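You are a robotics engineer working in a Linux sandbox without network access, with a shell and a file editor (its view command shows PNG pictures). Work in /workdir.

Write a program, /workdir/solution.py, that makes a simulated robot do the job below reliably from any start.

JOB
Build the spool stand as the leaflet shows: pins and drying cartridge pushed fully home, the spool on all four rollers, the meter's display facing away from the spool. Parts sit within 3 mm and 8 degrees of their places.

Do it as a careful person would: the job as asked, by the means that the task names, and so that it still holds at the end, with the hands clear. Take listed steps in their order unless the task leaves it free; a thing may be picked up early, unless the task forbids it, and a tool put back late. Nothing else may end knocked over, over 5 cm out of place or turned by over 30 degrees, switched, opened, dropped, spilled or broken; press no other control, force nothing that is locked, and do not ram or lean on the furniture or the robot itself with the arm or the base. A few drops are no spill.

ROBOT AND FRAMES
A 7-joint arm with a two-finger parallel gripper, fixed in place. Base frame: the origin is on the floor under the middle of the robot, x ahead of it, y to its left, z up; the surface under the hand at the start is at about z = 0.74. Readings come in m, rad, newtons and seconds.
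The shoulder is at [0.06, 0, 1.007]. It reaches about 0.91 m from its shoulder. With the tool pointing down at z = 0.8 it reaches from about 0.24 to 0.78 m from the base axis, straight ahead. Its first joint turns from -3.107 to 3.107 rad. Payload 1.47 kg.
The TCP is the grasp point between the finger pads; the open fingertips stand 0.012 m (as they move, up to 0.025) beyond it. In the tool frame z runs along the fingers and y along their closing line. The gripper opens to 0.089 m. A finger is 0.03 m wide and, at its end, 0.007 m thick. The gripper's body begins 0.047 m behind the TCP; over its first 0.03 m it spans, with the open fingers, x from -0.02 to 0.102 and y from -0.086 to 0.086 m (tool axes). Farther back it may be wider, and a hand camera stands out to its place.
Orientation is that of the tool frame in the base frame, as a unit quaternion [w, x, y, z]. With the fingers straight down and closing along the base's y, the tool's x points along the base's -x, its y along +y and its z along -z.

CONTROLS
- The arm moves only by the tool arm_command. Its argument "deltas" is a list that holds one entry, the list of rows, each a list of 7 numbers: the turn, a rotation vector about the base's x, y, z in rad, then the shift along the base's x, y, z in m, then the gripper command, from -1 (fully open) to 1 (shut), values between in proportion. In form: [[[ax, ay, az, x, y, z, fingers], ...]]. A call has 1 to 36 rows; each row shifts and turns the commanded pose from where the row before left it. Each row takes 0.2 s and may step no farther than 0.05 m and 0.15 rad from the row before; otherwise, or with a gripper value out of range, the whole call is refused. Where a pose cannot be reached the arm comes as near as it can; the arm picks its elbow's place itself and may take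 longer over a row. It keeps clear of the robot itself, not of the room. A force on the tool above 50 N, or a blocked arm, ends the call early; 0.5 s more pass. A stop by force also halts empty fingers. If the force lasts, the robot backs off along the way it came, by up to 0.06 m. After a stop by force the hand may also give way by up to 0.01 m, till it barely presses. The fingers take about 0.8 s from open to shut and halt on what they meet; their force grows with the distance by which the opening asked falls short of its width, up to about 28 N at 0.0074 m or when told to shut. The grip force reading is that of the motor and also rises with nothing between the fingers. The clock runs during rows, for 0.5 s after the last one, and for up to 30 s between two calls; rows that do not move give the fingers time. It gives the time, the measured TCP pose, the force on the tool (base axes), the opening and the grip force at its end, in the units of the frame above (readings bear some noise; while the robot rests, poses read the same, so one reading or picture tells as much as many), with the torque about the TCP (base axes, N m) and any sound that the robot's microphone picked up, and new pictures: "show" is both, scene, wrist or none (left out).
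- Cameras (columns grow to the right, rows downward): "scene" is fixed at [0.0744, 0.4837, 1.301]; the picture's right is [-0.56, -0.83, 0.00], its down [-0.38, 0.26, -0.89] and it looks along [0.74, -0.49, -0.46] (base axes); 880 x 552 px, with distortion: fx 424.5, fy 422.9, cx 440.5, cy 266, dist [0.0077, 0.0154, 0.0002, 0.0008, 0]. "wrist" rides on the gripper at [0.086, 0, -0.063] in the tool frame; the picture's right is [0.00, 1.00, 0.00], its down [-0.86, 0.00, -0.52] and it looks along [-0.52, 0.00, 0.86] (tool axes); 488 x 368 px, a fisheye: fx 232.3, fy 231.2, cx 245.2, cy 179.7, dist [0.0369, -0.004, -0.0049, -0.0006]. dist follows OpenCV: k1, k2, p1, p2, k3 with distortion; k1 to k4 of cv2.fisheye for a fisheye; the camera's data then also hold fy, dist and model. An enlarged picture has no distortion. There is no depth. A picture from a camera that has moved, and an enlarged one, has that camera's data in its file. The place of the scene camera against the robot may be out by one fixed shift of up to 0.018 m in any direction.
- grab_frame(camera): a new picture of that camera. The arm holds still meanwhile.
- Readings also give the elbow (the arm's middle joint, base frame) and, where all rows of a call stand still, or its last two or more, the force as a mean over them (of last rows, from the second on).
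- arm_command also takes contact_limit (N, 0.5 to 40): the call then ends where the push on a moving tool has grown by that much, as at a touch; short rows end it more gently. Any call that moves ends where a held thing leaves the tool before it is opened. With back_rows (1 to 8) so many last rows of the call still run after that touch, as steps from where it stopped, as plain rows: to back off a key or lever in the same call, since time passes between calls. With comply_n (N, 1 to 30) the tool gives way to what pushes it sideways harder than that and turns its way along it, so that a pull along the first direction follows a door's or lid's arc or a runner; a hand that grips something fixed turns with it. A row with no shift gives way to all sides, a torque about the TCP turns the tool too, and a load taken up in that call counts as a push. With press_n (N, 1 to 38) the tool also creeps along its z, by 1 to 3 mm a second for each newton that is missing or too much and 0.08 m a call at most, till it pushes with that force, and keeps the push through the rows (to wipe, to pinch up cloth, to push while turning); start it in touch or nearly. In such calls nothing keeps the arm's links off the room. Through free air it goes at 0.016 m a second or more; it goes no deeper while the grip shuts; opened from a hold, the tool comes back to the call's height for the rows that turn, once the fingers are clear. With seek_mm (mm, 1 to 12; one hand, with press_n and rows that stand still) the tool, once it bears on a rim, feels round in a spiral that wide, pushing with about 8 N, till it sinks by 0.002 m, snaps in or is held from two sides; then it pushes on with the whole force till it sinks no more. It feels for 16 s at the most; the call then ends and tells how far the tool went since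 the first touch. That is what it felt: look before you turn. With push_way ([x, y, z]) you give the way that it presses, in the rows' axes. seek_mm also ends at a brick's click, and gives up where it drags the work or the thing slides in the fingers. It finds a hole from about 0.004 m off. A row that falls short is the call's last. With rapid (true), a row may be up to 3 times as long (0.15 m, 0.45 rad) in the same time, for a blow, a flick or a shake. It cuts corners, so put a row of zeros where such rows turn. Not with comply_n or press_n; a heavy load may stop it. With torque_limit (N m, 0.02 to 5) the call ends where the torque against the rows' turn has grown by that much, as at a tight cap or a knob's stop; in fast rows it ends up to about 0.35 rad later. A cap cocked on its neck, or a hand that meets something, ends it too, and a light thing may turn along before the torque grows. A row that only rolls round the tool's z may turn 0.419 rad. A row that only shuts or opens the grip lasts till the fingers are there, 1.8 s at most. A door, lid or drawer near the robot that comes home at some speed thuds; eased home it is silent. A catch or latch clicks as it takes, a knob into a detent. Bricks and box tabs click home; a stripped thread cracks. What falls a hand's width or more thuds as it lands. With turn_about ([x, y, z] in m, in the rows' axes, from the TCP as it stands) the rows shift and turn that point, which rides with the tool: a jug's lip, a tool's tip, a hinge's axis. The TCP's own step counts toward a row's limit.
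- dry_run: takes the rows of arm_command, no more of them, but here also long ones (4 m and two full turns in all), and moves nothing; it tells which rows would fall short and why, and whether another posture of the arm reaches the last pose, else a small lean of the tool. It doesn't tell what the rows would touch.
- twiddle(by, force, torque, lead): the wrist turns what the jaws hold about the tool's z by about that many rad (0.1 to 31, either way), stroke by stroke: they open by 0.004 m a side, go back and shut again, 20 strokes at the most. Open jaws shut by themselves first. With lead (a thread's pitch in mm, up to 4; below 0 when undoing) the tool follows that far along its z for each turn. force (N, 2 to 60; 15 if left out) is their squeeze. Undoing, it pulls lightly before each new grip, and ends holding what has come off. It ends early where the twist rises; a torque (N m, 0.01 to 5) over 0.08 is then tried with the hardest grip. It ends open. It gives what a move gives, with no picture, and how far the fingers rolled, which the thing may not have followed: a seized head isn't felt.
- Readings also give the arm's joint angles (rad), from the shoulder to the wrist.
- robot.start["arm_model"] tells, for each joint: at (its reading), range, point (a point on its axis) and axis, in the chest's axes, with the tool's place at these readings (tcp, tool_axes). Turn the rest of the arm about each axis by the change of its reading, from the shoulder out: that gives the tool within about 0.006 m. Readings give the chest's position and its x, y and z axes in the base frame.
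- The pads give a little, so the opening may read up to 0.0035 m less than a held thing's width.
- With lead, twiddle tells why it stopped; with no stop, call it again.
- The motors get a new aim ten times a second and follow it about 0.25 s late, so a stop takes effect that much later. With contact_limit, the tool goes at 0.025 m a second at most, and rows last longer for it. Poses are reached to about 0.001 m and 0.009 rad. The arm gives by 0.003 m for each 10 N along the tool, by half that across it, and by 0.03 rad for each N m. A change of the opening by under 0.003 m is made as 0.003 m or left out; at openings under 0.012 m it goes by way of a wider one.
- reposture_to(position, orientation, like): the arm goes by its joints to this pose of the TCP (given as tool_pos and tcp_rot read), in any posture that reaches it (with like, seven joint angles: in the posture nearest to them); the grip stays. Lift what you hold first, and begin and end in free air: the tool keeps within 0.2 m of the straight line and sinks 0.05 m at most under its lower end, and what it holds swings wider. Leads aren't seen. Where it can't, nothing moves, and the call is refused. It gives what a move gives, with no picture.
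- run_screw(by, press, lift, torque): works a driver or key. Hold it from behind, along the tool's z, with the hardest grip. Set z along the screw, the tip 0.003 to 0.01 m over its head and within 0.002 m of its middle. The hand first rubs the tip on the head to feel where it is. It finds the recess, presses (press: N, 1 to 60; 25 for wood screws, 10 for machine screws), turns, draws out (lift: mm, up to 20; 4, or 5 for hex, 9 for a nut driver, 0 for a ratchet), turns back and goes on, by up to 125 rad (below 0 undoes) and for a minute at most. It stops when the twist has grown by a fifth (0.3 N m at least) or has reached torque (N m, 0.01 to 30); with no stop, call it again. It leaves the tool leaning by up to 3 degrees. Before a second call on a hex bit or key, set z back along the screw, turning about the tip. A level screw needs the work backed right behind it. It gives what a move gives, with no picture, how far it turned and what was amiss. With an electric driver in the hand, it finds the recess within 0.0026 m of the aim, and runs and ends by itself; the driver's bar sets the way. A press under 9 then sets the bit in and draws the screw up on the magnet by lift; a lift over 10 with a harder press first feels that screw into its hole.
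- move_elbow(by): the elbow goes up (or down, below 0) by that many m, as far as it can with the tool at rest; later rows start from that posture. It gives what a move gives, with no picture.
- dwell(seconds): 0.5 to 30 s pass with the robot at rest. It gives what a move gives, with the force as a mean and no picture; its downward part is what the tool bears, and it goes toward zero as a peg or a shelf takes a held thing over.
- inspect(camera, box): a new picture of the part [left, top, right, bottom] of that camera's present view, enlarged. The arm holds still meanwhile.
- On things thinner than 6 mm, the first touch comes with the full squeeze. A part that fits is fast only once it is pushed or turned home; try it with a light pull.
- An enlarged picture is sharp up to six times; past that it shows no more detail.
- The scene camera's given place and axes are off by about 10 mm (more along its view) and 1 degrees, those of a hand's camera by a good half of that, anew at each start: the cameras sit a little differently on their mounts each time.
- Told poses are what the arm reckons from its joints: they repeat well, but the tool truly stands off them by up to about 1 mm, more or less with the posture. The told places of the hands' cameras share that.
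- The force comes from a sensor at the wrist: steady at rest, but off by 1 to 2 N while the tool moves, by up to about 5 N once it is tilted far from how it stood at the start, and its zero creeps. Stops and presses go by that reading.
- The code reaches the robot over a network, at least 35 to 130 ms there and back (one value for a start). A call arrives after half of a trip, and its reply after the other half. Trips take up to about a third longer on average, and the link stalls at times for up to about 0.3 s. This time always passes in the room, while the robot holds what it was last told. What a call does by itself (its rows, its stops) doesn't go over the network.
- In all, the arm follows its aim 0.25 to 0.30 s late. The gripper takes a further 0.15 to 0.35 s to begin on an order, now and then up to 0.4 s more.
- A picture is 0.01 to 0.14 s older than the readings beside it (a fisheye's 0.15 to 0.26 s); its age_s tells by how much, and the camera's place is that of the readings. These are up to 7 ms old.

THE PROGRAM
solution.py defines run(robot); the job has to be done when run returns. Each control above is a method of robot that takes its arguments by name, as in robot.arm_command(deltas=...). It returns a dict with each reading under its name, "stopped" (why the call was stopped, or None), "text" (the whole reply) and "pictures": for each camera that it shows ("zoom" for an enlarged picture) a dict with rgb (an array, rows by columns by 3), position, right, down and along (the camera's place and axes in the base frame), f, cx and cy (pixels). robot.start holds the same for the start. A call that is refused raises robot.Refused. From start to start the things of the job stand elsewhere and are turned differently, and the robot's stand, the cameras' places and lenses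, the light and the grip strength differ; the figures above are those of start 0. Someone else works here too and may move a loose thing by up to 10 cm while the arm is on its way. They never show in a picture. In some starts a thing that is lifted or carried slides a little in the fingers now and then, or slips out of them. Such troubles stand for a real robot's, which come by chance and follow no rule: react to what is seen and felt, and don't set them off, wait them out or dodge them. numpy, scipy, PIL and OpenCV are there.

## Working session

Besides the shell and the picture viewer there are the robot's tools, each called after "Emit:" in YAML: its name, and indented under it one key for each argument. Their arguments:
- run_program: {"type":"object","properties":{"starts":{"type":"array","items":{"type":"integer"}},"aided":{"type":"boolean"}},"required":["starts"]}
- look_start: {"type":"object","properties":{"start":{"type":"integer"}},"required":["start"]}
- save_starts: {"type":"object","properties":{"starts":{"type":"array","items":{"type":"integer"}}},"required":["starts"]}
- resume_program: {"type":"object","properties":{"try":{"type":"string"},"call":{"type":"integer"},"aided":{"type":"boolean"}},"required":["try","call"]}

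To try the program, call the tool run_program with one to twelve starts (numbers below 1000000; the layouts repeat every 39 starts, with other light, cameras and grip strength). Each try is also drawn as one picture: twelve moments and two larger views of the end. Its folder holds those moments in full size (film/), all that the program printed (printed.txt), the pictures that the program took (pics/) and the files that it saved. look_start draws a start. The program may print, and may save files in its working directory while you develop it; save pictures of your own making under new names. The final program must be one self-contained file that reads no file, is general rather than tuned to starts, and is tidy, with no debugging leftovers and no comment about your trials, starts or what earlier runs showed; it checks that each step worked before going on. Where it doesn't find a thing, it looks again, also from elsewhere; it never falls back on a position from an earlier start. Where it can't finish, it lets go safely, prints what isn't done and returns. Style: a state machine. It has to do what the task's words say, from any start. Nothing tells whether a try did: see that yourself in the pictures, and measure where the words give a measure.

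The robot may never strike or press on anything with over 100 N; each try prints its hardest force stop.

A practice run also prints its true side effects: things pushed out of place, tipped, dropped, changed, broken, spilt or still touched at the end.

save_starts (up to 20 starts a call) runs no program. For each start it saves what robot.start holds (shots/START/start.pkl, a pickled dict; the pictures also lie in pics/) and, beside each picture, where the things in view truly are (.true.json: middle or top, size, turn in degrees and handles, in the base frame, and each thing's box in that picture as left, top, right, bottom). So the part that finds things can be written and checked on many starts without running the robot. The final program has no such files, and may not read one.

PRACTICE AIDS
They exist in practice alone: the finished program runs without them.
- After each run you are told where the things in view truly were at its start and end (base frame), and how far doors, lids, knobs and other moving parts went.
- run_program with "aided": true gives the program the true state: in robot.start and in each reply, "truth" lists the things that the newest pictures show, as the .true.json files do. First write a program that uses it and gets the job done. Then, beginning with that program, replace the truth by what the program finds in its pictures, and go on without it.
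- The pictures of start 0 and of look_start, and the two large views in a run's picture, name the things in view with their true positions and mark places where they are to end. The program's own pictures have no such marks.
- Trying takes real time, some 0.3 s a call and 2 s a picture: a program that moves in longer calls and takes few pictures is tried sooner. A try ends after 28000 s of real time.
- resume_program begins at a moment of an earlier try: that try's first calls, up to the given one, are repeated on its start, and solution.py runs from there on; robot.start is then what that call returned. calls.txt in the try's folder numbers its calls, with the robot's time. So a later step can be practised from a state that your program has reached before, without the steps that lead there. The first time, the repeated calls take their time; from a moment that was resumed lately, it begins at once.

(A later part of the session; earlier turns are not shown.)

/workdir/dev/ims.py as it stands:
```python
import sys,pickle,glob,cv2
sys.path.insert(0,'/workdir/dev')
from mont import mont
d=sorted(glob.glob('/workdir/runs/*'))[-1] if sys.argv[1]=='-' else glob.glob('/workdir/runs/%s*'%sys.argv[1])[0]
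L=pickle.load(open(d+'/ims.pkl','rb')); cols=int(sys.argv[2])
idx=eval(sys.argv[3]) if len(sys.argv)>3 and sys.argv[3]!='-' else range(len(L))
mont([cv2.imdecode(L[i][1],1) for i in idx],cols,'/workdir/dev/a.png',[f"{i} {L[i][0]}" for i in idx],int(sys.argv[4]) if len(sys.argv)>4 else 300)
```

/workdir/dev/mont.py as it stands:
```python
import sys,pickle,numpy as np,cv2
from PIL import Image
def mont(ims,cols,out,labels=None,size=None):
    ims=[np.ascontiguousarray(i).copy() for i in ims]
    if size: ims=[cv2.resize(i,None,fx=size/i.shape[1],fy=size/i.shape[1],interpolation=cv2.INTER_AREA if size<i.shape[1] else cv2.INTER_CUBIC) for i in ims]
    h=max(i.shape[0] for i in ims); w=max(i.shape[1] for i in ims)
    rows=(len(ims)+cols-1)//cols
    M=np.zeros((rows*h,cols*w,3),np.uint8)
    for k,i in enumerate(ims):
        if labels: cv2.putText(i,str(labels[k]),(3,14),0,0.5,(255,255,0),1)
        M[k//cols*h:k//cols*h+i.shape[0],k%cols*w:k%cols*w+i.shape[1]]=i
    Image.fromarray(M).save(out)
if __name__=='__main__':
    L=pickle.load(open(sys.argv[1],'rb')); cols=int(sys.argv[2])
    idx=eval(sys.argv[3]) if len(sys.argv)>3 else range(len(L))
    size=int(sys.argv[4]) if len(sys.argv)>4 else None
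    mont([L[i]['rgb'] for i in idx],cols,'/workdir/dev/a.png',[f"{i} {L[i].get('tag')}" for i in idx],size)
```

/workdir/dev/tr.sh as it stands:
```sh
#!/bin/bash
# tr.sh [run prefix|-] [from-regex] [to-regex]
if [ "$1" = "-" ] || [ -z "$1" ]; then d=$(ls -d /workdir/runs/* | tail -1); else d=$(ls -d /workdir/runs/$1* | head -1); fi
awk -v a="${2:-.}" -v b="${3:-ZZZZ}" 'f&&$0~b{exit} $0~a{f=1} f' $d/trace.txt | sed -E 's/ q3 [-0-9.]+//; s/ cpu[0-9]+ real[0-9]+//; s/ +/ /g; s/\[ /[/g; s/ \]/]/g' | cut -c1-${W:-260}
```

```bash
cd /workdir; W=250 dev/tr.sh 030_start8 "== reach spool" "== choose spool c463" | head -100
```

```text
== reach spool c315
 c316 t556 1 [419.2 332.2 908.7] e [0.1 0.7 -0.1] 6 F [-0.5, -0.2, 0.7] w56.0/0 q7 0.1 
 c317 t559 12 [339.1 631.9 951.9] e [0.3 0.1 -0.3] 4 F [-0.2, -0.2, 0.8] w56.0/0 q7 -0.3 
 c318 t561 2 [338.6 632.3 927.3] e [-0.2 0.5 0.1] 6 F [-0.3, -0.1, 0.8] w56.0/0 q7 -0.3 
 #174 refit spool [341.5 650.2 826.8] [0. 0.2 168.2] d [-0.8 0.8 1.6 -1.1 -5.4 0.6] m1.35 s0.89 c0.72 seen1.00 = 1.25
== grasp spool c319
 c320 t564 6 [339.8 641.3 879.6] e [0.4 0.2 -0.] 4 F [-0.2, -0.2, 0.8] w56.0/0 q7 -0.3 
 c321 t566 1 [340. 641.3 879.7] e [0.6 0.2 0.1] 6 F [0.1, 0.2, 0.8] w44.0/17 q7 -0.3 
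== carry spool c321 held [0. 0. 53.7] [-170. 0. -90.]
 c322 t572 23 [421.8 408.9 928.5] e [0.2 -0. 0.4] 3 F [-0.5, -0.1, -2.5] w44.0/16 q7 -0.2 
 #175 sight_base base [409.6 387.5 740.] [0. -0. -35.4] d [1.6 -0.5 0. 0. -0. -3.7] m0.02 s0.35 c0.00 seen0.21 = 0.35
== survey spool c323 held [0. 0. 53.7] [-170. 0. -90.]
 c324 t575 15 [137.5 429.9 1094.5] e [-0.3 0.6 -0.7] 5 F [-0.5, -1.1, -2.3] w44.0/16 q7 0.2 
 c326 t578 9 [327.5 310.8 1094.6] e [0.8 0.1 -0.6] 3 F [-0.5, -1.1, -2.1] w44.0/16 q7 0.3 
 c328 t580 9 [435.8 116. 1094.9] e [0.2 -0. -0.3] 5 F [-0.8, -1.2, -2.3] w44.0/16 q7 0.3 
 #176 find_base base [410.1 391.1 740.7] [0. -0. -32.9] d [16.5 0.3 0.7 0.1 -0.3 -51.] m1.05 s0.68 c0.81 seen1.00 = 1.09
 leaflet [960. 50. 740.] [0. 0. -140.]
== carry spool c329 held [0. 0. 53.7] [-170. 0. -90.]
 c331 t593 39 [421.2 408.9 927.7] e [-0.4 -0. -0.4] 5 F [-0.4, 0.1, -2.5] w44.0/16 q7 -0.3 
 #180 sight_base base [409.3 387.1 740.] [0. 0. -31.4] d [1.2 -0.9 0. 0. 0. -4.2] m0.03 s0.34 c0.00 seen0.21 = 0.34
== survey spool c332 held [0. 0. 53.7] [-170. 0. -90.]
 c333 t597 17 [49.4 448.1 1094.8] e [-0.3 0. -0.4] 4 F [-0.6, -0.8, -2.3] w44.0/16 q7 0.4 
 c335 t600 8 [246.3 377.7 1094.7] e [0.3 -0.1 -0.5] 3 F [-0.8, -0.7, -2.3] w44.0/16 q7 0.5 
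 c337 t602 8 [390.4 227. 1094.6] e [0.7 0.3 -0.6] 2 F [-0.7, -0.7, -2.1] w44.0/16 q7 0.6 
 c339 t604 2 [389.5 225.9 1095.5] e [-0.2 -0.8 0.3] 2 F [-0.6, -0.7, -2.1] w44.0/16 q7 0.5 
 c341 t606 8 [450.1 26.3 1096.] e [0.1 -0.8 0.8] 5 F [-0.9, -0.6, -1.8] w44.0/16 q7 0.5 
 c343 t609 2 [450.1 26.9 1095.9] e [0.1 -0.2 0.7] 8 F [-0.6, -0.5, -1.9] w44.0/16 q7 0.3 
 #181 find_base base [407.6 385.6 739.9] [-0. -0. -33.8] d [0.3 24.1 -0.1 -0.3 -0.3 38.] m0.90 s0.65 c0.70 seen1.00 = 1.01
 leaflet [680. 550. 740.] [0. 0. -56.]
== carry spool c344 held [0. 0. 53.7] [-170. 0. -90.]
 c346 t622 45 [421.5 408.8 927.9] e [-0.1 -0.1 -0.2] 5 F [-0.1, 0.0, -2.4] w44.0/16 q7 -0.0 
 #186 sight_base base [408.8 388.4 740.] [-0. -0. -33.3] d [0.7 0.4 0. -0. -0. -1.6] m0.05 s0.37 c0.00 seen0.23 = 0.37
== survey spool c347 held [0. 0. 53.7] [-170. 0. -90.]
 c348 t627 20 [-40.4 448.8 1094.8] e [-0.1 -0.2 -0.4] 8 F [-0.2, -0.9, -2.4] w44.0/17 q7 -0.4 
 c350 t629 2 [-40.7 449.7 1095.9] e [-0.4 0.7 0.7] 8 F [-0.1, -0.8, -2.4] w44.0/16 q7 -0.0 
 c352 t632 8 [158.4 421.9 1095.8] e [-0.6 0.1 0.6] 6 F [-0.6, -0.7, -2.1] w44.0/16 q7 0.0 
 c354 t634 8 [326.4 310.7 1095.8] e [-0.3 0. 0.6] 5 F [-0.6, -0.6, -2.0] w44.0/16 q7 0.1 
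 c356 t636 8 [428.5 137.6 1095.7] e [-0.8 0. 0.5] 8 F [-0.6, -0.3, -2.0] w44.0/16 q7 0.1 
 c358 t639 8 [446. -63.1 1095.5] e [-0.4 -0.3 0.3] 4 F [-0.5, 0.1, -1.8] w44.0/16 q7 0.2 
 #187 find_base base [382.6 406.8 740.9] [-0. -0. -16.] d [20.7 0.3 0.9 -0.1 -0.3 34.3] m1.18 s0.69 c0.77 seen0.99 = 1.07
 leaflet [680. 550. 740.] [0. 0. -58.]
 c360 t646 18 [439.4 468.3 1095.8] e [-1. 0. 0.6] 12 F [-0.3, 0.2, -2.5] w44.0/16 q7 0.2 
 c361 t651 4 [439.8 468. 979.4] e [-0.6 -0.3 0.6] 6 F [-0.1, 0.2, -2.3] w44.0/17 q7 0.2 
 #193 sight_base base [382.4 405.8 740.] [0. 0. -15.9] d [-0.1 -1. 0. 0. 0. 1.6] m0.01 s0.27 c0.00 seen0.04 = 0.27
== carry spool c362 held [0. 0. 53.7] [-170. 0. -90.]
 c363 t655 9 [390.6 430.4 930.3] e [1.1 -0.4 2.] 20 F [2.6, 0.6, -1.1] w44.0/16 q7 -0.3 
 c364 t656 2 [390.7 430.5 930.1] e [1.2 -0.3 1.8] 7 F [3.3, -0.2, 1.0] w44.0/16 q7 -0.3 
 #194 sight_base base [383.9 406.3 740.] [-0. 0. -14.3] d [1.3 -0.4 -0. -0. 0. -4.] m0.04 s0.34 c0.00 seen0.21 = 0.34
== survey spool c365 held [0. 0. 53.7] [-170. 0. -90.]
 c366 t660 14 [111.7 435.8 1094.2] e [-1.7 0.5 -1.2] 19 F [-0.2, -0.9, -2.4] w44.0/17 q7 -0.3 
 c368 t662 2 [112.9 435.6 1095.5] e [-0.5 0.3 0.1] 6 F [-0.6, -0.9, -2.3] w44.0/16 q7 0.0 
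 c370 t664 9 [308.1 327.1 1095.4] e [-0.1 -0.6 -0.] 2 F [-0.7, -0.6, -2.1] w44.0/16 q7 0.1 
 c372 t667 9 [426.9 139.2 1095.3] e [-0.6 -0.6 -0.1] 4 F [-0.9, -0.5, -2.1] w44.0/16 q7 0.1 
 #195 find_base base [377. 405.4 740.4] [-0. -0. -13.7] d [14.2 -1.3 0.4 -0.5 0.1 75.2] m0.89 s0.66 c0.82 seen1.00 = 1.07
 leaflet [960. 50. 740.] [0. 0. -140.]
 c374 t672 12 [433.8 467.1 1095.7] e [-0.7 -0.1 0.3] 5 F [-0.1, 0.0, -2.3] w44.0/16 q7 0.1 
 c375 t678 4 [434.3 466.8 978.9] e [-0.2 -0.4 0.1] 6 F [0.0, 0.0, -2.3] w44.0/16 q7 0.2 
 #199 sight_base base [376. 405.1 740.] [0. -0. -13.7] d [-1. -0.3 0. 0. -0. 0.5] m0.01 s0.31 c0.00 seen0.04 = 0.31
== carry spool c376 held [0. 0. 53.7] [-170. 0. -90.]
 c377 t681 9 [383.5 430.2 930.] e [0.6 0.5 1.7] 20 F [2.2, 1.6, -1.0] w44.0/17 q7 -0.3 
 c378 t682 2 [384.4 429.8 929.9] e [1.5 0.1 1.6] 9 F [3.5, 0.6, 0.4] w44.0/17 q7 -0.3 
 #200 sight_base base [377.7 405. 740.] [0. -0. -15.8] d [0.7 -0.4 0. -0. -0. -2.5] m0.03 s0.41 c0.00 seen0.20 = 0.41
== survey spool c379 held [0. 0. 53.7] [-170. 0. -90.]
 c380 t687 17 [21.2 447.4 1094.] e [-0.8 -0.8 -1.6] 19 F [-0.1, -0.7, -2.6] w44.0/17 q7 -0.3 
 c382 t689 2 [22.2 448.2 1095.6] e [0.2 0. -0.] 7 F [-0.4, -0.8, -2.3] w44.0/17 q7 -0.1 
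 c384 t691 8 [221.5 390.4 1096.2] e [0.2 0. 0.6] 3 F [-0.6, -0.6, -2.2] w44.0/17 q7 0.0 
 c386 t693 8 [373.7 248.5 1096.2] e [0.4 -0.5 0.6] 10 F [-0.4, -0.9, -2.0] w44.0/17 q7 0.1 
 c388 t696 8 [445.9 54.3 1095.8] e [0.5 -0.2 0.2] 4 F [-0.7, -0.2, -2.1] w44.0/17 q7 0.1 
 #201 find_base base [372.4 405.1 740.7] [-0. -0. -11.1] d [18.9 -2.6 0.7 -0.2 -0.2 15.6] m1.25 s0.65 c0.80 seen1.00 = 1.04
 leaflet [680. 550. 740.] [0. 0. -58.]
 c390 t702 14 [429.6 467.3 1095.3] e [0.1 0. -0.3] 8 F [-0.2, 0.1, -2.5] w44.0/16 q7 0.2 
 c391 t707 4 [429.7 467.3 978.8] e [0.2 0. -0.] 8 F [-0.3, 0.1, -2.3] w44.0/17 q7 0.2 
 #206 sight_base base [369.2 401. 740.] [0. 0. -12.1] d [-3.2 -4.1 0. 0.1 0. 17.] m0.09 s0.84 c0.84 seen0.03 = 1.26
== carry spool c392 held [0. 0. 53.7] [-170. 0. -90.]
 c393 t711 9 [375.7 425.6 930.9] e [1.2 0.2 2.5] 15 F [2.2, -0.5, 2.7] w45.2/16 q7 -0.3 
 c394 t712 2 [375. 425.1 930.3] e [0.5 -0.3 1.9] 8 F [1.8, -1.5, 5.7] w45.2/17 q7 -0.3 
 #207 sight_base base [366.4 401.3 740.] [0. -0. -13.6] d [-2.8 0.2 0. 0. -0. 10.] m0.10 s0.37 c0.10 seen0.20 = 0.41
== survey spool c395 held [0. 0. 53.7] [-170. 0. -90.]
 c396 t718 19 [-71.2 441.3 1093.6] e [-1.8 -0.1 -2.4] 17 F [0.0, -0.5, -2.6] w44.0/16 q7 0.0 
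 c397 t719 2 [-68.1 441.4 1096.] e [1.3 0. 0.] 8 F [-0.1, -0.6, -2.7] w44.0/17 q7 0.0 
 c399 t721 8 [130.2 427.8 1096.2] e [0.7 0.1 0.2] 7 F [-0.5, -0.6, -2.4] w44.0/17 q7 0.1 
 c401 t723 8 [303.8 328.7 1095.7] e [1.1 -0.1 -0.3] 5 F [-0.8, -0.6, -2.3] w44.0/17 q7 0.2 
 c403 t726 8 [416.1 164. 1096.2] e [0.6 -0.4 0.2] 8 F [-0.9, -0.4, -2.4] w44.0/17 q7 0.2 
 c405 t728 8 [446.3 -33.2 1096.3] e [0.6 -0.5 0.3] 8 F [-0.8, -0.2, -2.1] w44.0/16 q7 0.3 
 c407 t730 2 [445.5 -32.8 1095.9] e [-0.2 -0.1 -0.1] 4 F [-0.6, -0.3, -2.2] w44.0/16 q7 0.1 
 #208 find_base base [371.2 406.4 740.6] [-0. -0. -10.7] d [21. -0.2 0.6 -0.2 -0.3 23.1] m1.13 s0.68 c0.79 seen1.00 = 1.08
 leaflet [680. 550. 740.] [0. 0. -58.]
== carry spool c408 held [0. 0. 53.7] [-170. 0. -90.]
 c409 t742 46 [466.4 331.2 887.2] e [0. 0. 0.] 0 F [1.7, -4.1, 9.7] w48.0/18 q7 -0.4 STOP
 c410 t743 2 [456.9 324.9 886.6] e [0.3 0.7 -0.6] 9 F [-0.5, -0.1, 0.9] w48.0/19 q7 -0.4 STOP
== lost spool c410 held [0. 0. 53.7] [-170. 0. -90.]
 c411 t744 1 [456.6 324.7 885.7] e [0. 0.5 -1.5] 9 F [-0.5, -0.2, 0.7] w55.5/1 q7 -0.4 
 c412 t746 2 [456.9 324.7 916.5] e [0.3 0.5 -0.7] 9 F [-0.4, 0.0, 0.6] w55.5/0 q7 -0.4 
== survey spool c412
 c413 t750 17 [107.6 433.5 1094.4] e [-0.4 -0.1 -1.6] 8 F [-0.3, -0.8, 0.9] w55.5/0 q7 -0.1 
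 c415 t752 2 [108.1 433.9 1096.1] e [0.1 0.3 0.1] 5 F [-0.7, -0.6, 1.0] w55.5/0 q7 -0.0 
 c417 t754 9 [303. 328.8 1096.] e [0.3 0. 0.] 11 F [-0.8, -0.5, 0.9] w55.5/0 q7 0.1 
 c419 t757 9 [423.2 143.1 1096.1] e [0. -0.3 0.1] 9 F [-0.6, -0.3, 0.9] w55.5/0 q7 0.1 
 #214 find_base base [346.7 423.6 740.8] [-0. -0. -12.2] d [13.2 0.3 0.8 -0.1 -0.1 -3.8] m1.23 s0.65 c0.83 seen1.00 = 1.06
 leaflet [680. 550. 740.] [0. 0. -56.]
```

```bash
cd /workdir; python3 dev/ims.py 030_start8 3 "[175,176,177,180,186,193]" 480 && echo ok
```

```text
ok
```

```bash
cd /workdir; cat src/g_eyes.py; sed -n 1,305p src/c_vision.py
```

```text
# ---------------------------------------------------------------- looking

FAIR_FIT, GOOD_FIT, SURE_FIT = 0.7, 0.85, 1.2
CELL = 0.01
GRID = np.stack(np.meshgrid(*[np.arange(-110, 110) * CELL] * 2, [TABLE]), -1)[:, :, 0]


class Eyes:
    """Takes pictures with the hand's camera."""

    def __init__(self, arm):
        self.arm = arm
        picture = arm.robot.start["pictures"]["wrist"]
        self.lens = Lens(picture)
        self.gain = table_gain(picture["rgb"], np.ones(3, np.float32))
        self.mount_error = np.eye(4)

    def view(self, picture):
        """The colour cast is taken from wide pictures only, as glare pales the table in close ones."""
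        gain = table_gain(picture["rgb"], self.gain)
        self.gain = gain if picture.get("model") == "fisheye" else self.gain * gain[1] / self.gain[1]
        return View(picture, self.gain, self.mount_error, self.arm.reading)

    def frame(self):
        return self.view(self.arm.robot.grab_frame(camera="wrist")["pictures"]["wrist"])

    def zoom(self, point, radius):
        there = apply(inv(self.arm.tool @ MOUNT @ self.mount_error), point)
        half = np.clip(self.lens.focal[0] * math.atan(radius / norm(there)), 24, self.lens.size[1] / 2 - 1)
        middle = np.clip(self.lens.project(there), half, self.lens.size - half)
        window = [int(v) for v in (*(middle - half), *(middle + half))]
        return self.view(self.arm.robot.inspect(camera="wrist", box=window)["pictures"]["zoom"])

    def calibrate(self, views, base):
        """Finds how the camera sits on its mount from views of the base, which lies flat; gives the base's pose."""
        def misses(x):
            each = [change(told @ twist(x[:6]) @ there, level((*x[6:8], TABLE), x[8])) for told, there in seen]
            return np.r_[np.ravel(each / np.repeat([0.0005, 0.003], 3)), x[:6] / np.repeat([0.008, 0.015], 3)]

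        for reach in (0.03, 0.006):
            fits = [best_fit([view], BASE, fan(base, 4, 2), spread(20, 3), reach) for view in views]
            seen = [(view.told, inv(view.camera) @ fit.T) for view, fit in zip(views, fits) if fit.score > GOOD_FIT]
            if len(seen) < 3:
                return None
            x = least_squares(misses, np.r_[np.zeros(6), base[:2, 3], heading(base[:3, 0])], loss="soft_l1").x
            self.mount_error, base = twist(x[:6]), level((*x[6:8], TABLE), x[8])
            for view in views:
                view.mount(self.mount_error)
        return base if abs(misses(x)).max() < 6 else None


def viewpoint(point, yaw, tilt, distance):
    """The tool pose that aims the camera at a point from the side of yaw, the fingers tilted away from the robot."""
    rotation = turn(unit(np.cross(point, Z)) * tilt) @ hand_down(yaw)
    return pose(rotation, point - rotation @ (MOUNT[:3, 3] + distance * MOUNT[:3, 2]))


def facing(eye, T):
    """How squarely an eye sees the front or the back of the meter at T."""
    return abs(unit(apply(inv(T), eye))[1])


def settle_display(views, meter):
    """Turns the meter's pose round if its light display is on the other face; tells whether that can be seen."""
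    view = max(views, key=lambda view: facing(view.eye, meter.T))
    side = np.sign(apply(inv(meter.T), view.eye)[1])
    face = np.array([(x, 7 * side, z) for x in np.linspace(-10, 10, 15) for z in np.linspace(0, 10, 8)]) * MM
    dark = sample(view.tone(BLACK), view.project(apply(meter.T, face))[None]).mean()
    if (dark < 0.53) != (side < 0):
        meter.T = meter.T @ level((0, 0, 0), math.pi)
    return facing(view.eye, meter.T) > 0.35


def blobs(view, tones, height):
    """Patches of some colours: where each would be at a height over the table, and its area in square mm."""
    mask = (np.max([view.tone(tone) for tone in tones], axis=0) > 0.5).astype(np.uint8)
    if WHITE in tones or len(tones) > 1:
        mask = cv2.morphologyEx(mask, cv2.MORPH_CLOSE, np.ones((3, 3), np.uint8))
    _, _, stats, middles = cv2.connectedComponentsWithStats(mask)
    found = []
    for pixels, middle in zip(stats[1:, cv2.CC_STAT_AREA], middles[1:]):
        if pixels >= 8:
            point = view.on_level(middle, TABLE + height * MM)
            if norm(point[:2]) < 1.1:
                found.append((point, pixels / (view.scale(point) * MM) ** 2))
    return found


def chart(views):
    """A plan of the table's level: how much each cell has the table's colour, over the views that show it."""
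    points = GRID.reshape(-1, 3)
    shown = np.array([view.shows(points) for view in views])
    shares = [sample(view.tone(MAT), view.project(GRID)).ravel() for view in views]
    return ((shown * shares).sum(0) / np.maximum(shown.sum(0), 1)).reshape(GRID.shape[:2]).astype(np.float32)


def map_table(plan):
    """The table top's outline, and spots with nothing near them."""
    top = cv2.morphologyEx((plan > 0.5).astype(np.uint8), cv2.MORPH_OPEN, np.ones((3, 3), np.uint8))
    _, labels, stats, _ = cv2.connectedComponentsWithStats(top)
    top = labels == 1 + stats[1:, cv2.CC_STAT_AREA].argmax()
    bare = cv2.distanceTransform(top.astype(np.uint8), cv2.DIST_L2, 3) * CELL > 0.06
    return cv2.convexHull(GRID[top][:, :2].astype(np.float32)), list(GRID[::3, ::3][bare[::3, ::3]])


def find_leaflet(plan):
    """The middle of the leaflet's lower edge: the table shows before it and to both sides, but not behind it."""
    edge = GRID[(cv2.dilate(plan, np.ones((3, 3))) > 0.7) & (cv2.erode(plan, np.ones((3, 3))) < 0.5)]
    along = np.linspace(-0.2, 0.2, 21)
    marks = [(1, [(x, -0.012) for x in along]), (-1, [(x, 0.012) for x in along]),
             (-1, [(x, y) for x in along[2:-2:2] for y in (0.04, 0.08, 0.12)]),
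             *((0.5, [(side * x, y) for x in (0.235, 0.255) for y in (0.015, 0.025)]) for side in (-1, 1))]
    best, leaflet = 1.2, None
    for yaw in np.radians(np.arange(0, 360, 2)):
        R = turn(Z * yaw)
        spots = edge[edge @ R[:, 1] > 0.6 * norm(edge[:, :2], axis=1)]
        if len(spots):
            cells = (spots - GRID[0, 0])[:, None, :2] / CELL
            score = sum(weight * sample(plan, cells + np.array(offsets) @ R[:2, :2].T / CELL).mean(1)
                        for weight, offsets in marks)
            if score.max() > best:
                best, leaflet = score.max(), pose(R, spots[score.argmax()])
    return leaflet


def flat(T):
    return level((*T[:2, 3], TABLE), heading(T[:3, 0]))


def find_base(views, others):
    patches = [(area, point, view) for view in views for point, area in blobs(view, [BLUE], 15) if area > 8000]
    if not patches:
        return None
    _, point, view = max(patches, key=lambda patch: patch[0])
    guesses = fan(level((*point[:2], TABLE)), 180, 6)
    fit = best_fit([view], BASE, guesses, spread([30, 30, 4], [0.5, 0.5, 5]), 0.04, others, keep=6)
    return flat(fit.T) if fit.score > 0.6 else None


def doubt(kind, T, shift, turns, axes=np.eye(3)):
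    """The covariance of a part's pose; a round part is not let roll, as that can't be seen."""
    covariance = spread(shift, turns, axes)
    if kind.is_round:
        keep = np.eye(6)
        keep[3:, 3:] -= 0.999 * np.outer(T[:3, 0], T[:3, 0])
        covariance = keep @ covariance @ keep
    return covariance


def refit(views, thing, others, reach):
    """Fits a loose part anew near where it is believed to be."""
    slack = ([8, 8, 0.5], [0.1, 0.1, 6]) if thing.settled else ([8, 8, 6], [8, 8, 8])
    return best_fit(views, thing.kind.shape, fan(thing.T, 8, 4), doubt(thing.kind, thing.T, *slack), reach,
                    others + thing.holder())


def identify(views, kind, point, floors, others):
    """The part near a point, in whichever way it rests on one of some levels; None if it isn't there."""
    ways = [(rest, floor) for floor in floors for rest in kind.rests] + [(kind.stored, TABLE)] * bool(kind.holder)
    guesses = []
    for rest, floor in ways:
        place = views[0].on_level(views[0].project(point), floor + rest.height * MM)
        poses = [pose(turn(Z * yaw) @ rest.rotation, place) for yaw in np.radians(np.arange(0, rest.period, 12))]
        fits = [Fit(views, kind.shape, T, doubt(kind, T, [20, 20, 0.5], [1, 1, 10]), others) for T in poses]
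        fits.sort(key=lambda fit: -fit.slide(0.012 + 0.35 * kind.shape.radius).match)
        guesses += [Thing(kind, fit.T, True, rest is kind.stored and bool(kind.holder)) for fit in fits[:2]]
    found = sorted(((refit(views, thing, others, 0.005), thing) for thing in guesses), key=lambda pair: -pair[0].score)
    if found[0][0].score < SURE_FIT:
        askew = [Thing(kind, fit.T) for fit, _ in found[:4]]
        found += [(fit, thing) for thing in askew
                  if apply((fit := refit(views, thing, others, 0.016)).T, kind.shape.hull)[:, 2].min() > TABLE - 0.002]
    fit, thing = max(found, key=lambda pair: pair[0].score + 0.1 * pair[1].settled)
    thing.T = fit.T
    if kind.holder and not thing.settled:
        thing.stored = abs(fit.T[2, 3] - TABLE - kind.stored.height * MM) < 0.005 and abs(fit.T[2, 0]) < 0.1
    return thing if fit.score > GOOD_FIT else None


# ---------------------------------------------------------------- pictures

MOUNT = pose(turn(Y * -0.54324) @ turn(Z * math.pi / 2), (0.08613, 0, -0.06374))
TABLE_COLOUR = np.array([115, 140, 112], np.float32)
HUES = {BLUE: (207, 22, 0.30), ORANGE: (18, 10, 0.48), YELLOW: (44, 12, 0.42),
        GREEN: (118, 20, 0.38), RED: (-2, 10, 0.36)}


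def ramp(x, middle, width):
    return np.clip((x - middle) / width + 0.5, 0, 1)


def table_gain(rgb, otherwise):
    """Channel gains that bring the table top to its usual colour, whatever the light."""
    smooth = cv2.GaussianBlur(rgb.astype(np.float32), (0, 0), 1)
    r, g, b = smooth.transpose(2, 0, 1)
    table = (g > 1.05 * r) & (g > 1.04 * b) & (g > 50) & (g < 1.6 * r)
    return TABLE_COLOUR / np.median(smooth[table], axis=0) if table.mean() > 0.06 else otherwise


def sample(image, pixels):
    pixels = pixels.astype(np.float32)
    return cv2.remap(image, pixels[..., 0], pixels[..., 1], cv2.INTER_LINEAR, borderMode=cv2.BORDER_REPLICATE)


class Lens:
    def __init__(self, picture):
        self.focal = np.array([picture["f"], picture.get("fy", picture["f"])])
        self.centre = np.array([picture["cx"], picture["cy"]])
        self.size = np.array(picture["rgb"].shape[1::-1])
        self.fisheye = picture.get("model") == "fisheye"
        self.dist = np.asarray(picture.get("dist", np.zeros(5)), float)

    def project(self, points):
        xy = points[..., :2] / np.maximum(points[..., 2:], 1e-3)
        r = np.maximum(norm(xy, axis=-1, keepdims=True), 1e-9)
        k = self.dist
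        if self.fisheye:
            a = np.arctan(r)
            xy = xy / r * a * (1 + k[0] * a ** 2 + k[1] * a ** 4 + k[2] * a ** 6 + k[3] * a ** 8)
        else:
            xy = xy * (1 + k[0] * r ** 2 + k[1] * r ** 4)
        return xy * self.focal + self.centre

    def ray(self, pixel):
        want = (np.asarray(pixel, float) - self.centre) / self.focal
        xy = want.copy()
        for _ in range(25):
            xy += want - (self.project(np.r_[xy, 1]) - self.centre) / self.focal
        return unit(np.r_[xy, 1])

    def shows(self, pixels, border=5):
        inside = ((pixels > border) & (pixels < self.size - border)).all(-1)
        if self.fisheye:
            inside &= norm((pixels - self.centre) / self.focal, axis=-1) < 1.05
        return inside


class View:
    """A picture, where its camera stood, and the things that may hide a part in it."""

    def __init__(self, picture, gain, mount_error=np.eye(4), reading=None):
        axes = Rotation.from_matrix(np.c_[picture["right"], picture["down"], picture["along"]]).as_matrix()
        self.told, self.hand = pose(axes, picture["position"]), []
        if reading:
            self.tool = pose(axes @ MOUNT[:3, :3].T, reading["tool_pos"])
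            self.told = self.tool @ MOUNT
            self.hand = [(hand_shapes(round(reading["opening"] / MM)).seen, self.tool)]
        self.mount(mount_error)
        self.lens = Lens(picture)
        self.rgb = (picture["rgb"] * gain).astype(np.float32)
        self.soft = cv2.GaussianBlur(np.sqrt(self.rgb) * 16, (0, 0), 0.7)
        self.maps = {}

    def mount(self, error):
        self.camera = self.told @ error
        self.eye = self.camera[:3, 3]

    def project(self, points):
        return self.lens.project((points - self.eye) @ self.camera[:3, :3])

    def on_level(self, pixel, z):
        ray = self.camera[:3, :3] @ self.lens.ray(pixel)
        return self.eye + ray * (z - self.eye[2]) / min(ray[2], -1e-3)

    def shows(self, points, others=()):
        """Which points lie in the picture, hidden neither by the hand nor by other shapes."""
        shown = self.lens.shows(self.project(points)) & ((points - self.eye) @ self.camera[:3, 2] > 0)
        for shape, T in [*self.hand, *others]:
            shown &= ~shape.crosses(apply(inv(T), points), apply(inv(T), self.eye), grow=2 * MM)
        return shown

    def scale(self, point):
        """Pixels to the metre at a point."""
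        across = self.camera[:3, :2].T * MM
        return norm(self.project(point + across) - self.project(point), axis=1).mean() / MM

    def tone(self, tone):
        """For each pixel, from 0 to 1, how well it has that colour."""
        if "hsv" not in self.maps:
            smooth = cv2.GaussianBlur(self.rgb, (0, 0), 0.7) / 255
            self.maps["hsv"] = cv2.cvtColor(smooth, cv2.COLOR_RGB2HSV).transpose(2, 0, 1)
        if tone not in self.maps:
            hue, saturation, value = self.maps["hsv"]
            if tone in (BLACK, DARK):
                share = ramp(-value, -0.28 if tone == BLACK else -0.36, 0.1) * ramp(-saturation * value, -0.06, 0.03)
            elif tone == WHITE:
                warm = ramp(-abs(hue - 45), -30, 16) * ramp(value, 0.56, 0.12)
                shaded = np.maximum(ramp(-saturation, -0.11, 0.05),
                                    ramp(-saturation, -0.22, 0.05) * ramp(-abs(hue - 55), -32, 10))
                share = np.maximum(warm, 0.45 * shaded * ramp(value, 0.2, 0.1))
            elif tone == MAT:
                share = ramp(-abs(hue - 120), -26, 10) * ramp(-abs(saturation - 0.22), -0.14, 0.04)
            else:
                middle, spread, least = HUES[tone]
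                off = abs((hue - middle + 180) % 360 - 180)
                share = ramp(-off, -spread, 6) * ramp(saturation, least, 0.16) * ramp(saturation * value, 0.055, 0.03)
            self.maps[tone] = share.astype(np.float32)
        return self.maps[tone]

    def reduced(self, tone, cell):
        """A colour map, or with tone None the edges' doubled directions, in cells of that many pixels."""
        if (tone, cell) not in self.maps:
            full = self.soft if tone is None else self.tone(tone)
            small = cv2.resize(full, None, fx=1 / cell, fy=1 / cell, interpolation=cv2.INTER_AREA)
            if tone is None:
                gx, gy = (cv2.Sobel(small, cv2.CV_32F, *d) / 8 for d in ((1, 0), (0, 1)))
                energy = (gx * gx + gy * gy).sum(2)
                small = np.dstack([(gx * gx - gy * gy).sum(2), 2 * (gx * gy).sum(2)]) / (energy + 60)[..., None]
            self.maps[tone, cell] = small
        return self.maps[tone, cell]


# ---------------------------------------------------------------- fitting shapes to pictures

class Outline:
    """The edges of a shape that a view shows, as pixels with outward normals."""

    def __init__(self, view, shape, T, others=(), most=700):
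        eye = apply(inv(T), view.eye)
        ray = eye - shape.points
        front0, front1 = (ray * shape.side0).sum(1) > 0, (ray * shape.side1).sum(1) > 0
        rim = front0 != front1
        i = np.flatnonzero(rim | (shape.sharp & front0 & front1))
        self.thinned = max(1.0, len(i) / (2 * most))
        i = i[np.arange(0, len(i), self.thinned).astype(int)]
        i = i[~shape.crosses(shape.points[i], eye)]
        whole = max(shape.length[i].sum(), 1e-9)
        i = i[view.lens.shows(view.project(apply(T, shape.points[i])))]
        for other, place in list(others) + view.hand:
            to_other = inv(place) @ T
            grow = -1e-4 if other is shape else 3e-4
            i = i[~other.crosses(apply(to_other, shape.points[i]), apply(to_other, eye), 0.01, grow)]
        self.seen = shape.length[i].sum() / whole
        self.points, self.rim, self.tone = shape.points[i], rim[i], shape.tone[i]
        self.pixels = view.project(apply(T, self.points))
        along = view.project(apply(T, self.points + 1e-4 * shape.along[i])) - self.pixels
        stretch = np.maximum(norm(along, axis=1), 1e-9)
        self.weight = stretch / 1e-4 * shape.length[i] * self.thinned
        out = np.cross(shape.along[i], ray[i])
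        out *= (np.sign((out * (shape.side0 + shape.side1)[i]).sum(1)) / np.maximum(norm(out, axis=1), 1e-12))[:, None]
        normal = along[:, ::-1] * [1, -1] / stretch[:, None]
        outward = view.project(apply(T, self.points + 1e-4 * out)) - self.pixels
        self.normals = normal * np.where((normal * outward).sum(1) < 0, -1, 1)[:, None]
        self.outer = self.rim & (self.tone != PLAIN)
        for tone in set(self.tone[self.outer]):
            j = np.flatnonzero(self.outer & (self.tone == tone))
            self.outer[j] = ~shape.crosses(self.points[j] + 8e-4 * out[j], eye, -2.0, tone=tone)

    def __len__(self):
        return len(self.points)


def best_shift(view, outline, reach):
    """The shift in pixels that lays an outline best on the picture's edges and colours, and its score."""
    cell = 1 if reach <= 14 else 2 ** math.ceil(math.log2(reach / 14))
    steps = np.arange(-math.ceil(reach / cell), math.ceil(reach / cell) + 1)
    shifts = np.stack(np.meshgrid(steps, steps), -1).reshape(1, -1, 2)
    every = slice(None, None, 1 + len(outline) // 300)
    at = ((outline.pixels[every] + 0.5) / cell - 0.5)[:, None] + shifts
    normals, outer, tones = outline.normals[every], outline.outer[every], outline.tone[every]
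    weight = outline.weight[every] * np.where(outline.rim[every], 1, 0.5)
    doubled = np.c_[normals[:, 0] ** 2 - normals[:, 1] ** 2, 2 * normals[:, 0] * normals[:, 1]]
    score = weight @ (sample(view.reduced(None, cell), at) * doubled[:, None]).sum(2) / weight.sum()
    for tone in set(tones[outer]):
        j = outer & (tones == tone)
        colour, aside = view.reduced(tone, cell), 1.5 * normals[j][:, None]
        score += weight[j] @ (sample(colour, at[j] - aside) - sample(colour, at[j] + aside)) / weight[outer].sum()
    k = np.argmax(score - 0.05 * (norm(shifts[0], axis=1) * cell / reach) ** 2)
    return shifts[0, k] * cell, score[k]


def edge_offsets(view, outline, reach):
    """Along each normal, the way to the likeliest edge, and that edge's strength."""
    steps = np.arange(-reach - 1, reach + 1.01, 0.5)
    across = outline.normals[:, None] * steps[None, :, None]
    along = outline.normals[:, ::-1] * [1, -1]
    profile = sum(sample(view.soft, (outline.pixels + d * along)[:, None] + across) for d in (-1.5, 0, 1.5)) / 3
    slope = norm(profile[:, 2:] - profile[:, :-2], axis=2)
    before, middle, after, steps = slope[:, :-2], slope[:, 1:-1], slope[:, 2:], steps[2:-2]
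    peak = (middle >= before) & (middle > after) & (middle > 1.5)
    liking = np.where(peak, np.sqrt(middle) * np.exp(-(steps / reach) ** 2), 0)
    rows, k = np.arange(len(outline)), liking.argmax(1)
    fine = 0.25 * ((before - after) / np.minimum(before - 2 * middle + after, -1e-6))[rows, k]
    found = liking[rows, k] > 0
    return np.where(found, steps[k] + fine, reach), np.where(found, middle[rows, k], 0)


def pixel_rates(view, points, T):
    """How the points' pixels move with each of the six nudges of T."""
    here = view.project(apply(T, points))
    return np.stack([view.project(apply(nudged(T, 1e-5 * e), points)) - here for e in np.eye(6)], -1) / 1e-5


def spread(shift, turns, axes=np.eye(3)):
    """Covariance of a pose from its deviations along (mm) and about (degrees) the given axes."""
    sigma = np.r_[np.ones(3) * shift * MM, np.radians(np.ones(3) * turns)]
    both = np.kron(np.eye(2), axes)
    return both @ np.diag(sigma ** 2) @ both.T


class Fit:
    """A shape laid onto its edges in some views, starting from a pose known as well as the covariance says."""

    def __init__(self, views, shape, T, covariance, others=()):
        self.views, self.shape, self.others = views, shape, others
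        self.T, self.guess, self.prior = T, T, inv(covariance)
        self.match = self.sharp = self.colour = self.score = self.seen = 0.0

    def outlines(self, most=700):
        both = [(view, Outline(view, self.shape, self.T, self.others, most)) for view in self.views]
        return [(view, outline) for view, outline in both if len(outline) > 8]

    def step(self, matrix, vector):
        self.T = nudged(self.T, np.linalg.solve(matrix + self.prior, vector + self.prior @ change(self.T, self.guess)))

    def slide(self, reach):
        """Shifts the shape, without turning it, to the best place within reach."""
        while reach:
            matrix, vector, matches = np.zeros((6, 6)), np.zeros(6), []
            for view, outline in self.outlines(300):
                middle = outline.points.mean(0)
                shift, match = best_shift(view, outline, max(3.0, reach * view.scale(apply(self.T, middle))))
                rates = pixel_rates(view, middle, self.T) * [1, 1, 1, 0, 0, 0]
                matrix += rates.T @ rates
                vector += rates.T @ shift
                matches.append(match * min(1.0, 2 * outline.seen))
            self.match = np.mean(matches) if matches else 0.0
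            self.step(matrix, vector)
            reach = reach / 4 if reach > 8 * MM else 0
        return self

    def polish(self, first=()):
        """Draws the shape's edges onto those of the pictures, looking less far (mm) each round."""
        for reach in (*first, 2.0, 1.4, 1.0, 0.7, 0.5, 0.4, 0.4):
            matrix, vector = np.zeros((6, 6)), np.zeros(6)
            for view, outline in self.outlines():
                reach_px = max(1.5, round(2 * reach * MM * view.scale(apply(self.T, self.shape.middle))) / 2)
                offset, strength = edge_offsets(view, outline, reach_px)
                rates = (pixel_rates(view, outline.points, self.T) * outline.normals[:, :, None]).sum(1)
                weight = outline.weight * np.minimum(strength / 8, 1) * np.where(outline.rim, 0.02, 0.01)
                left = offset
                for width in (1.0, 0.6, 0.4):
                    robust = weight / (1 + (left / (width * reach_px)) ** 2) ** 2
                    part, pull = rates.T @ (rates * robust[:, None]), rates.T @ (robust * offset)
                    trial = np.linalg.solve(part + self.prior, pull + self.prior @ change(self.T, self.guess))
                    left = offset - rates @ trial
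                matrix += part
                vector += pull
            self.step(matrix, vector)
        return self.judge()

    def judge(self):
        """Shares of the rim that lie on an edge (sharp) and have the right colour inside (colour)."""
        sharp, colour, rim, outer, self.seen = 0.0, 0.0, 1e-9, 1e-9, 0.0
        for view, outline in self.outlines():
            scale = view.scale(apply(self.T, self.shape.middle))
            close = max(0.9, 0.3 * MM * scale)
            offset, strength = edge_offsets(view, outline, round(4 * close) / 2)
            weight = outline.weight * np.where(outline.rim, 1, 0.3)
            sharp += weight @ ((abs(offset) < close) * np.minimum(strength / 5, 1))
            rim += weight.sum()
            for tone in set(outline.tone[outline.outer]):
                j = outline.outer & (outline.tone == tone)
                inside = outline.pixels[j] - outline.normals[j] * max(1.5, 0.7 * MM * scale)
                colour += outline.weight[j] @ sample(view.tone(tone), inside[:, None])[:, 0]
                outer += outline.weight[j].sum()
            self.seen = max(self.seen, outline.seen)
        self.sharp, self.colour = sharp / rim, colour / outer
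        self.score = self.sharp + 0.5 * self.colour
        return self


def best_fit(views, shape, guesses, covariance, reach, others=(), keep=3):
    fits = sorted((Fit(views, shape, T, covariance, others).slide(reach) for T in guesses), key=lambda f: -f.match)
    first = (4, 3) if reach > 0.015 else ()
    return max((fit.polish(first) for fit in fits[:keep]), key=lambda fit: fit.score)


def fan(T, half, step, axis=Z, pivot=np.zeros(3)):
    """T turned in steps (degrees) to both sides, about an axis that passes its origin at an offset."""
    turns = np.radians(np.arange(-half, half + 1e-6, step))[:, None] * axis
    return [nudged(T, np.r_[pivot - turn(by) @ pivot, by]) for by in turns]
```

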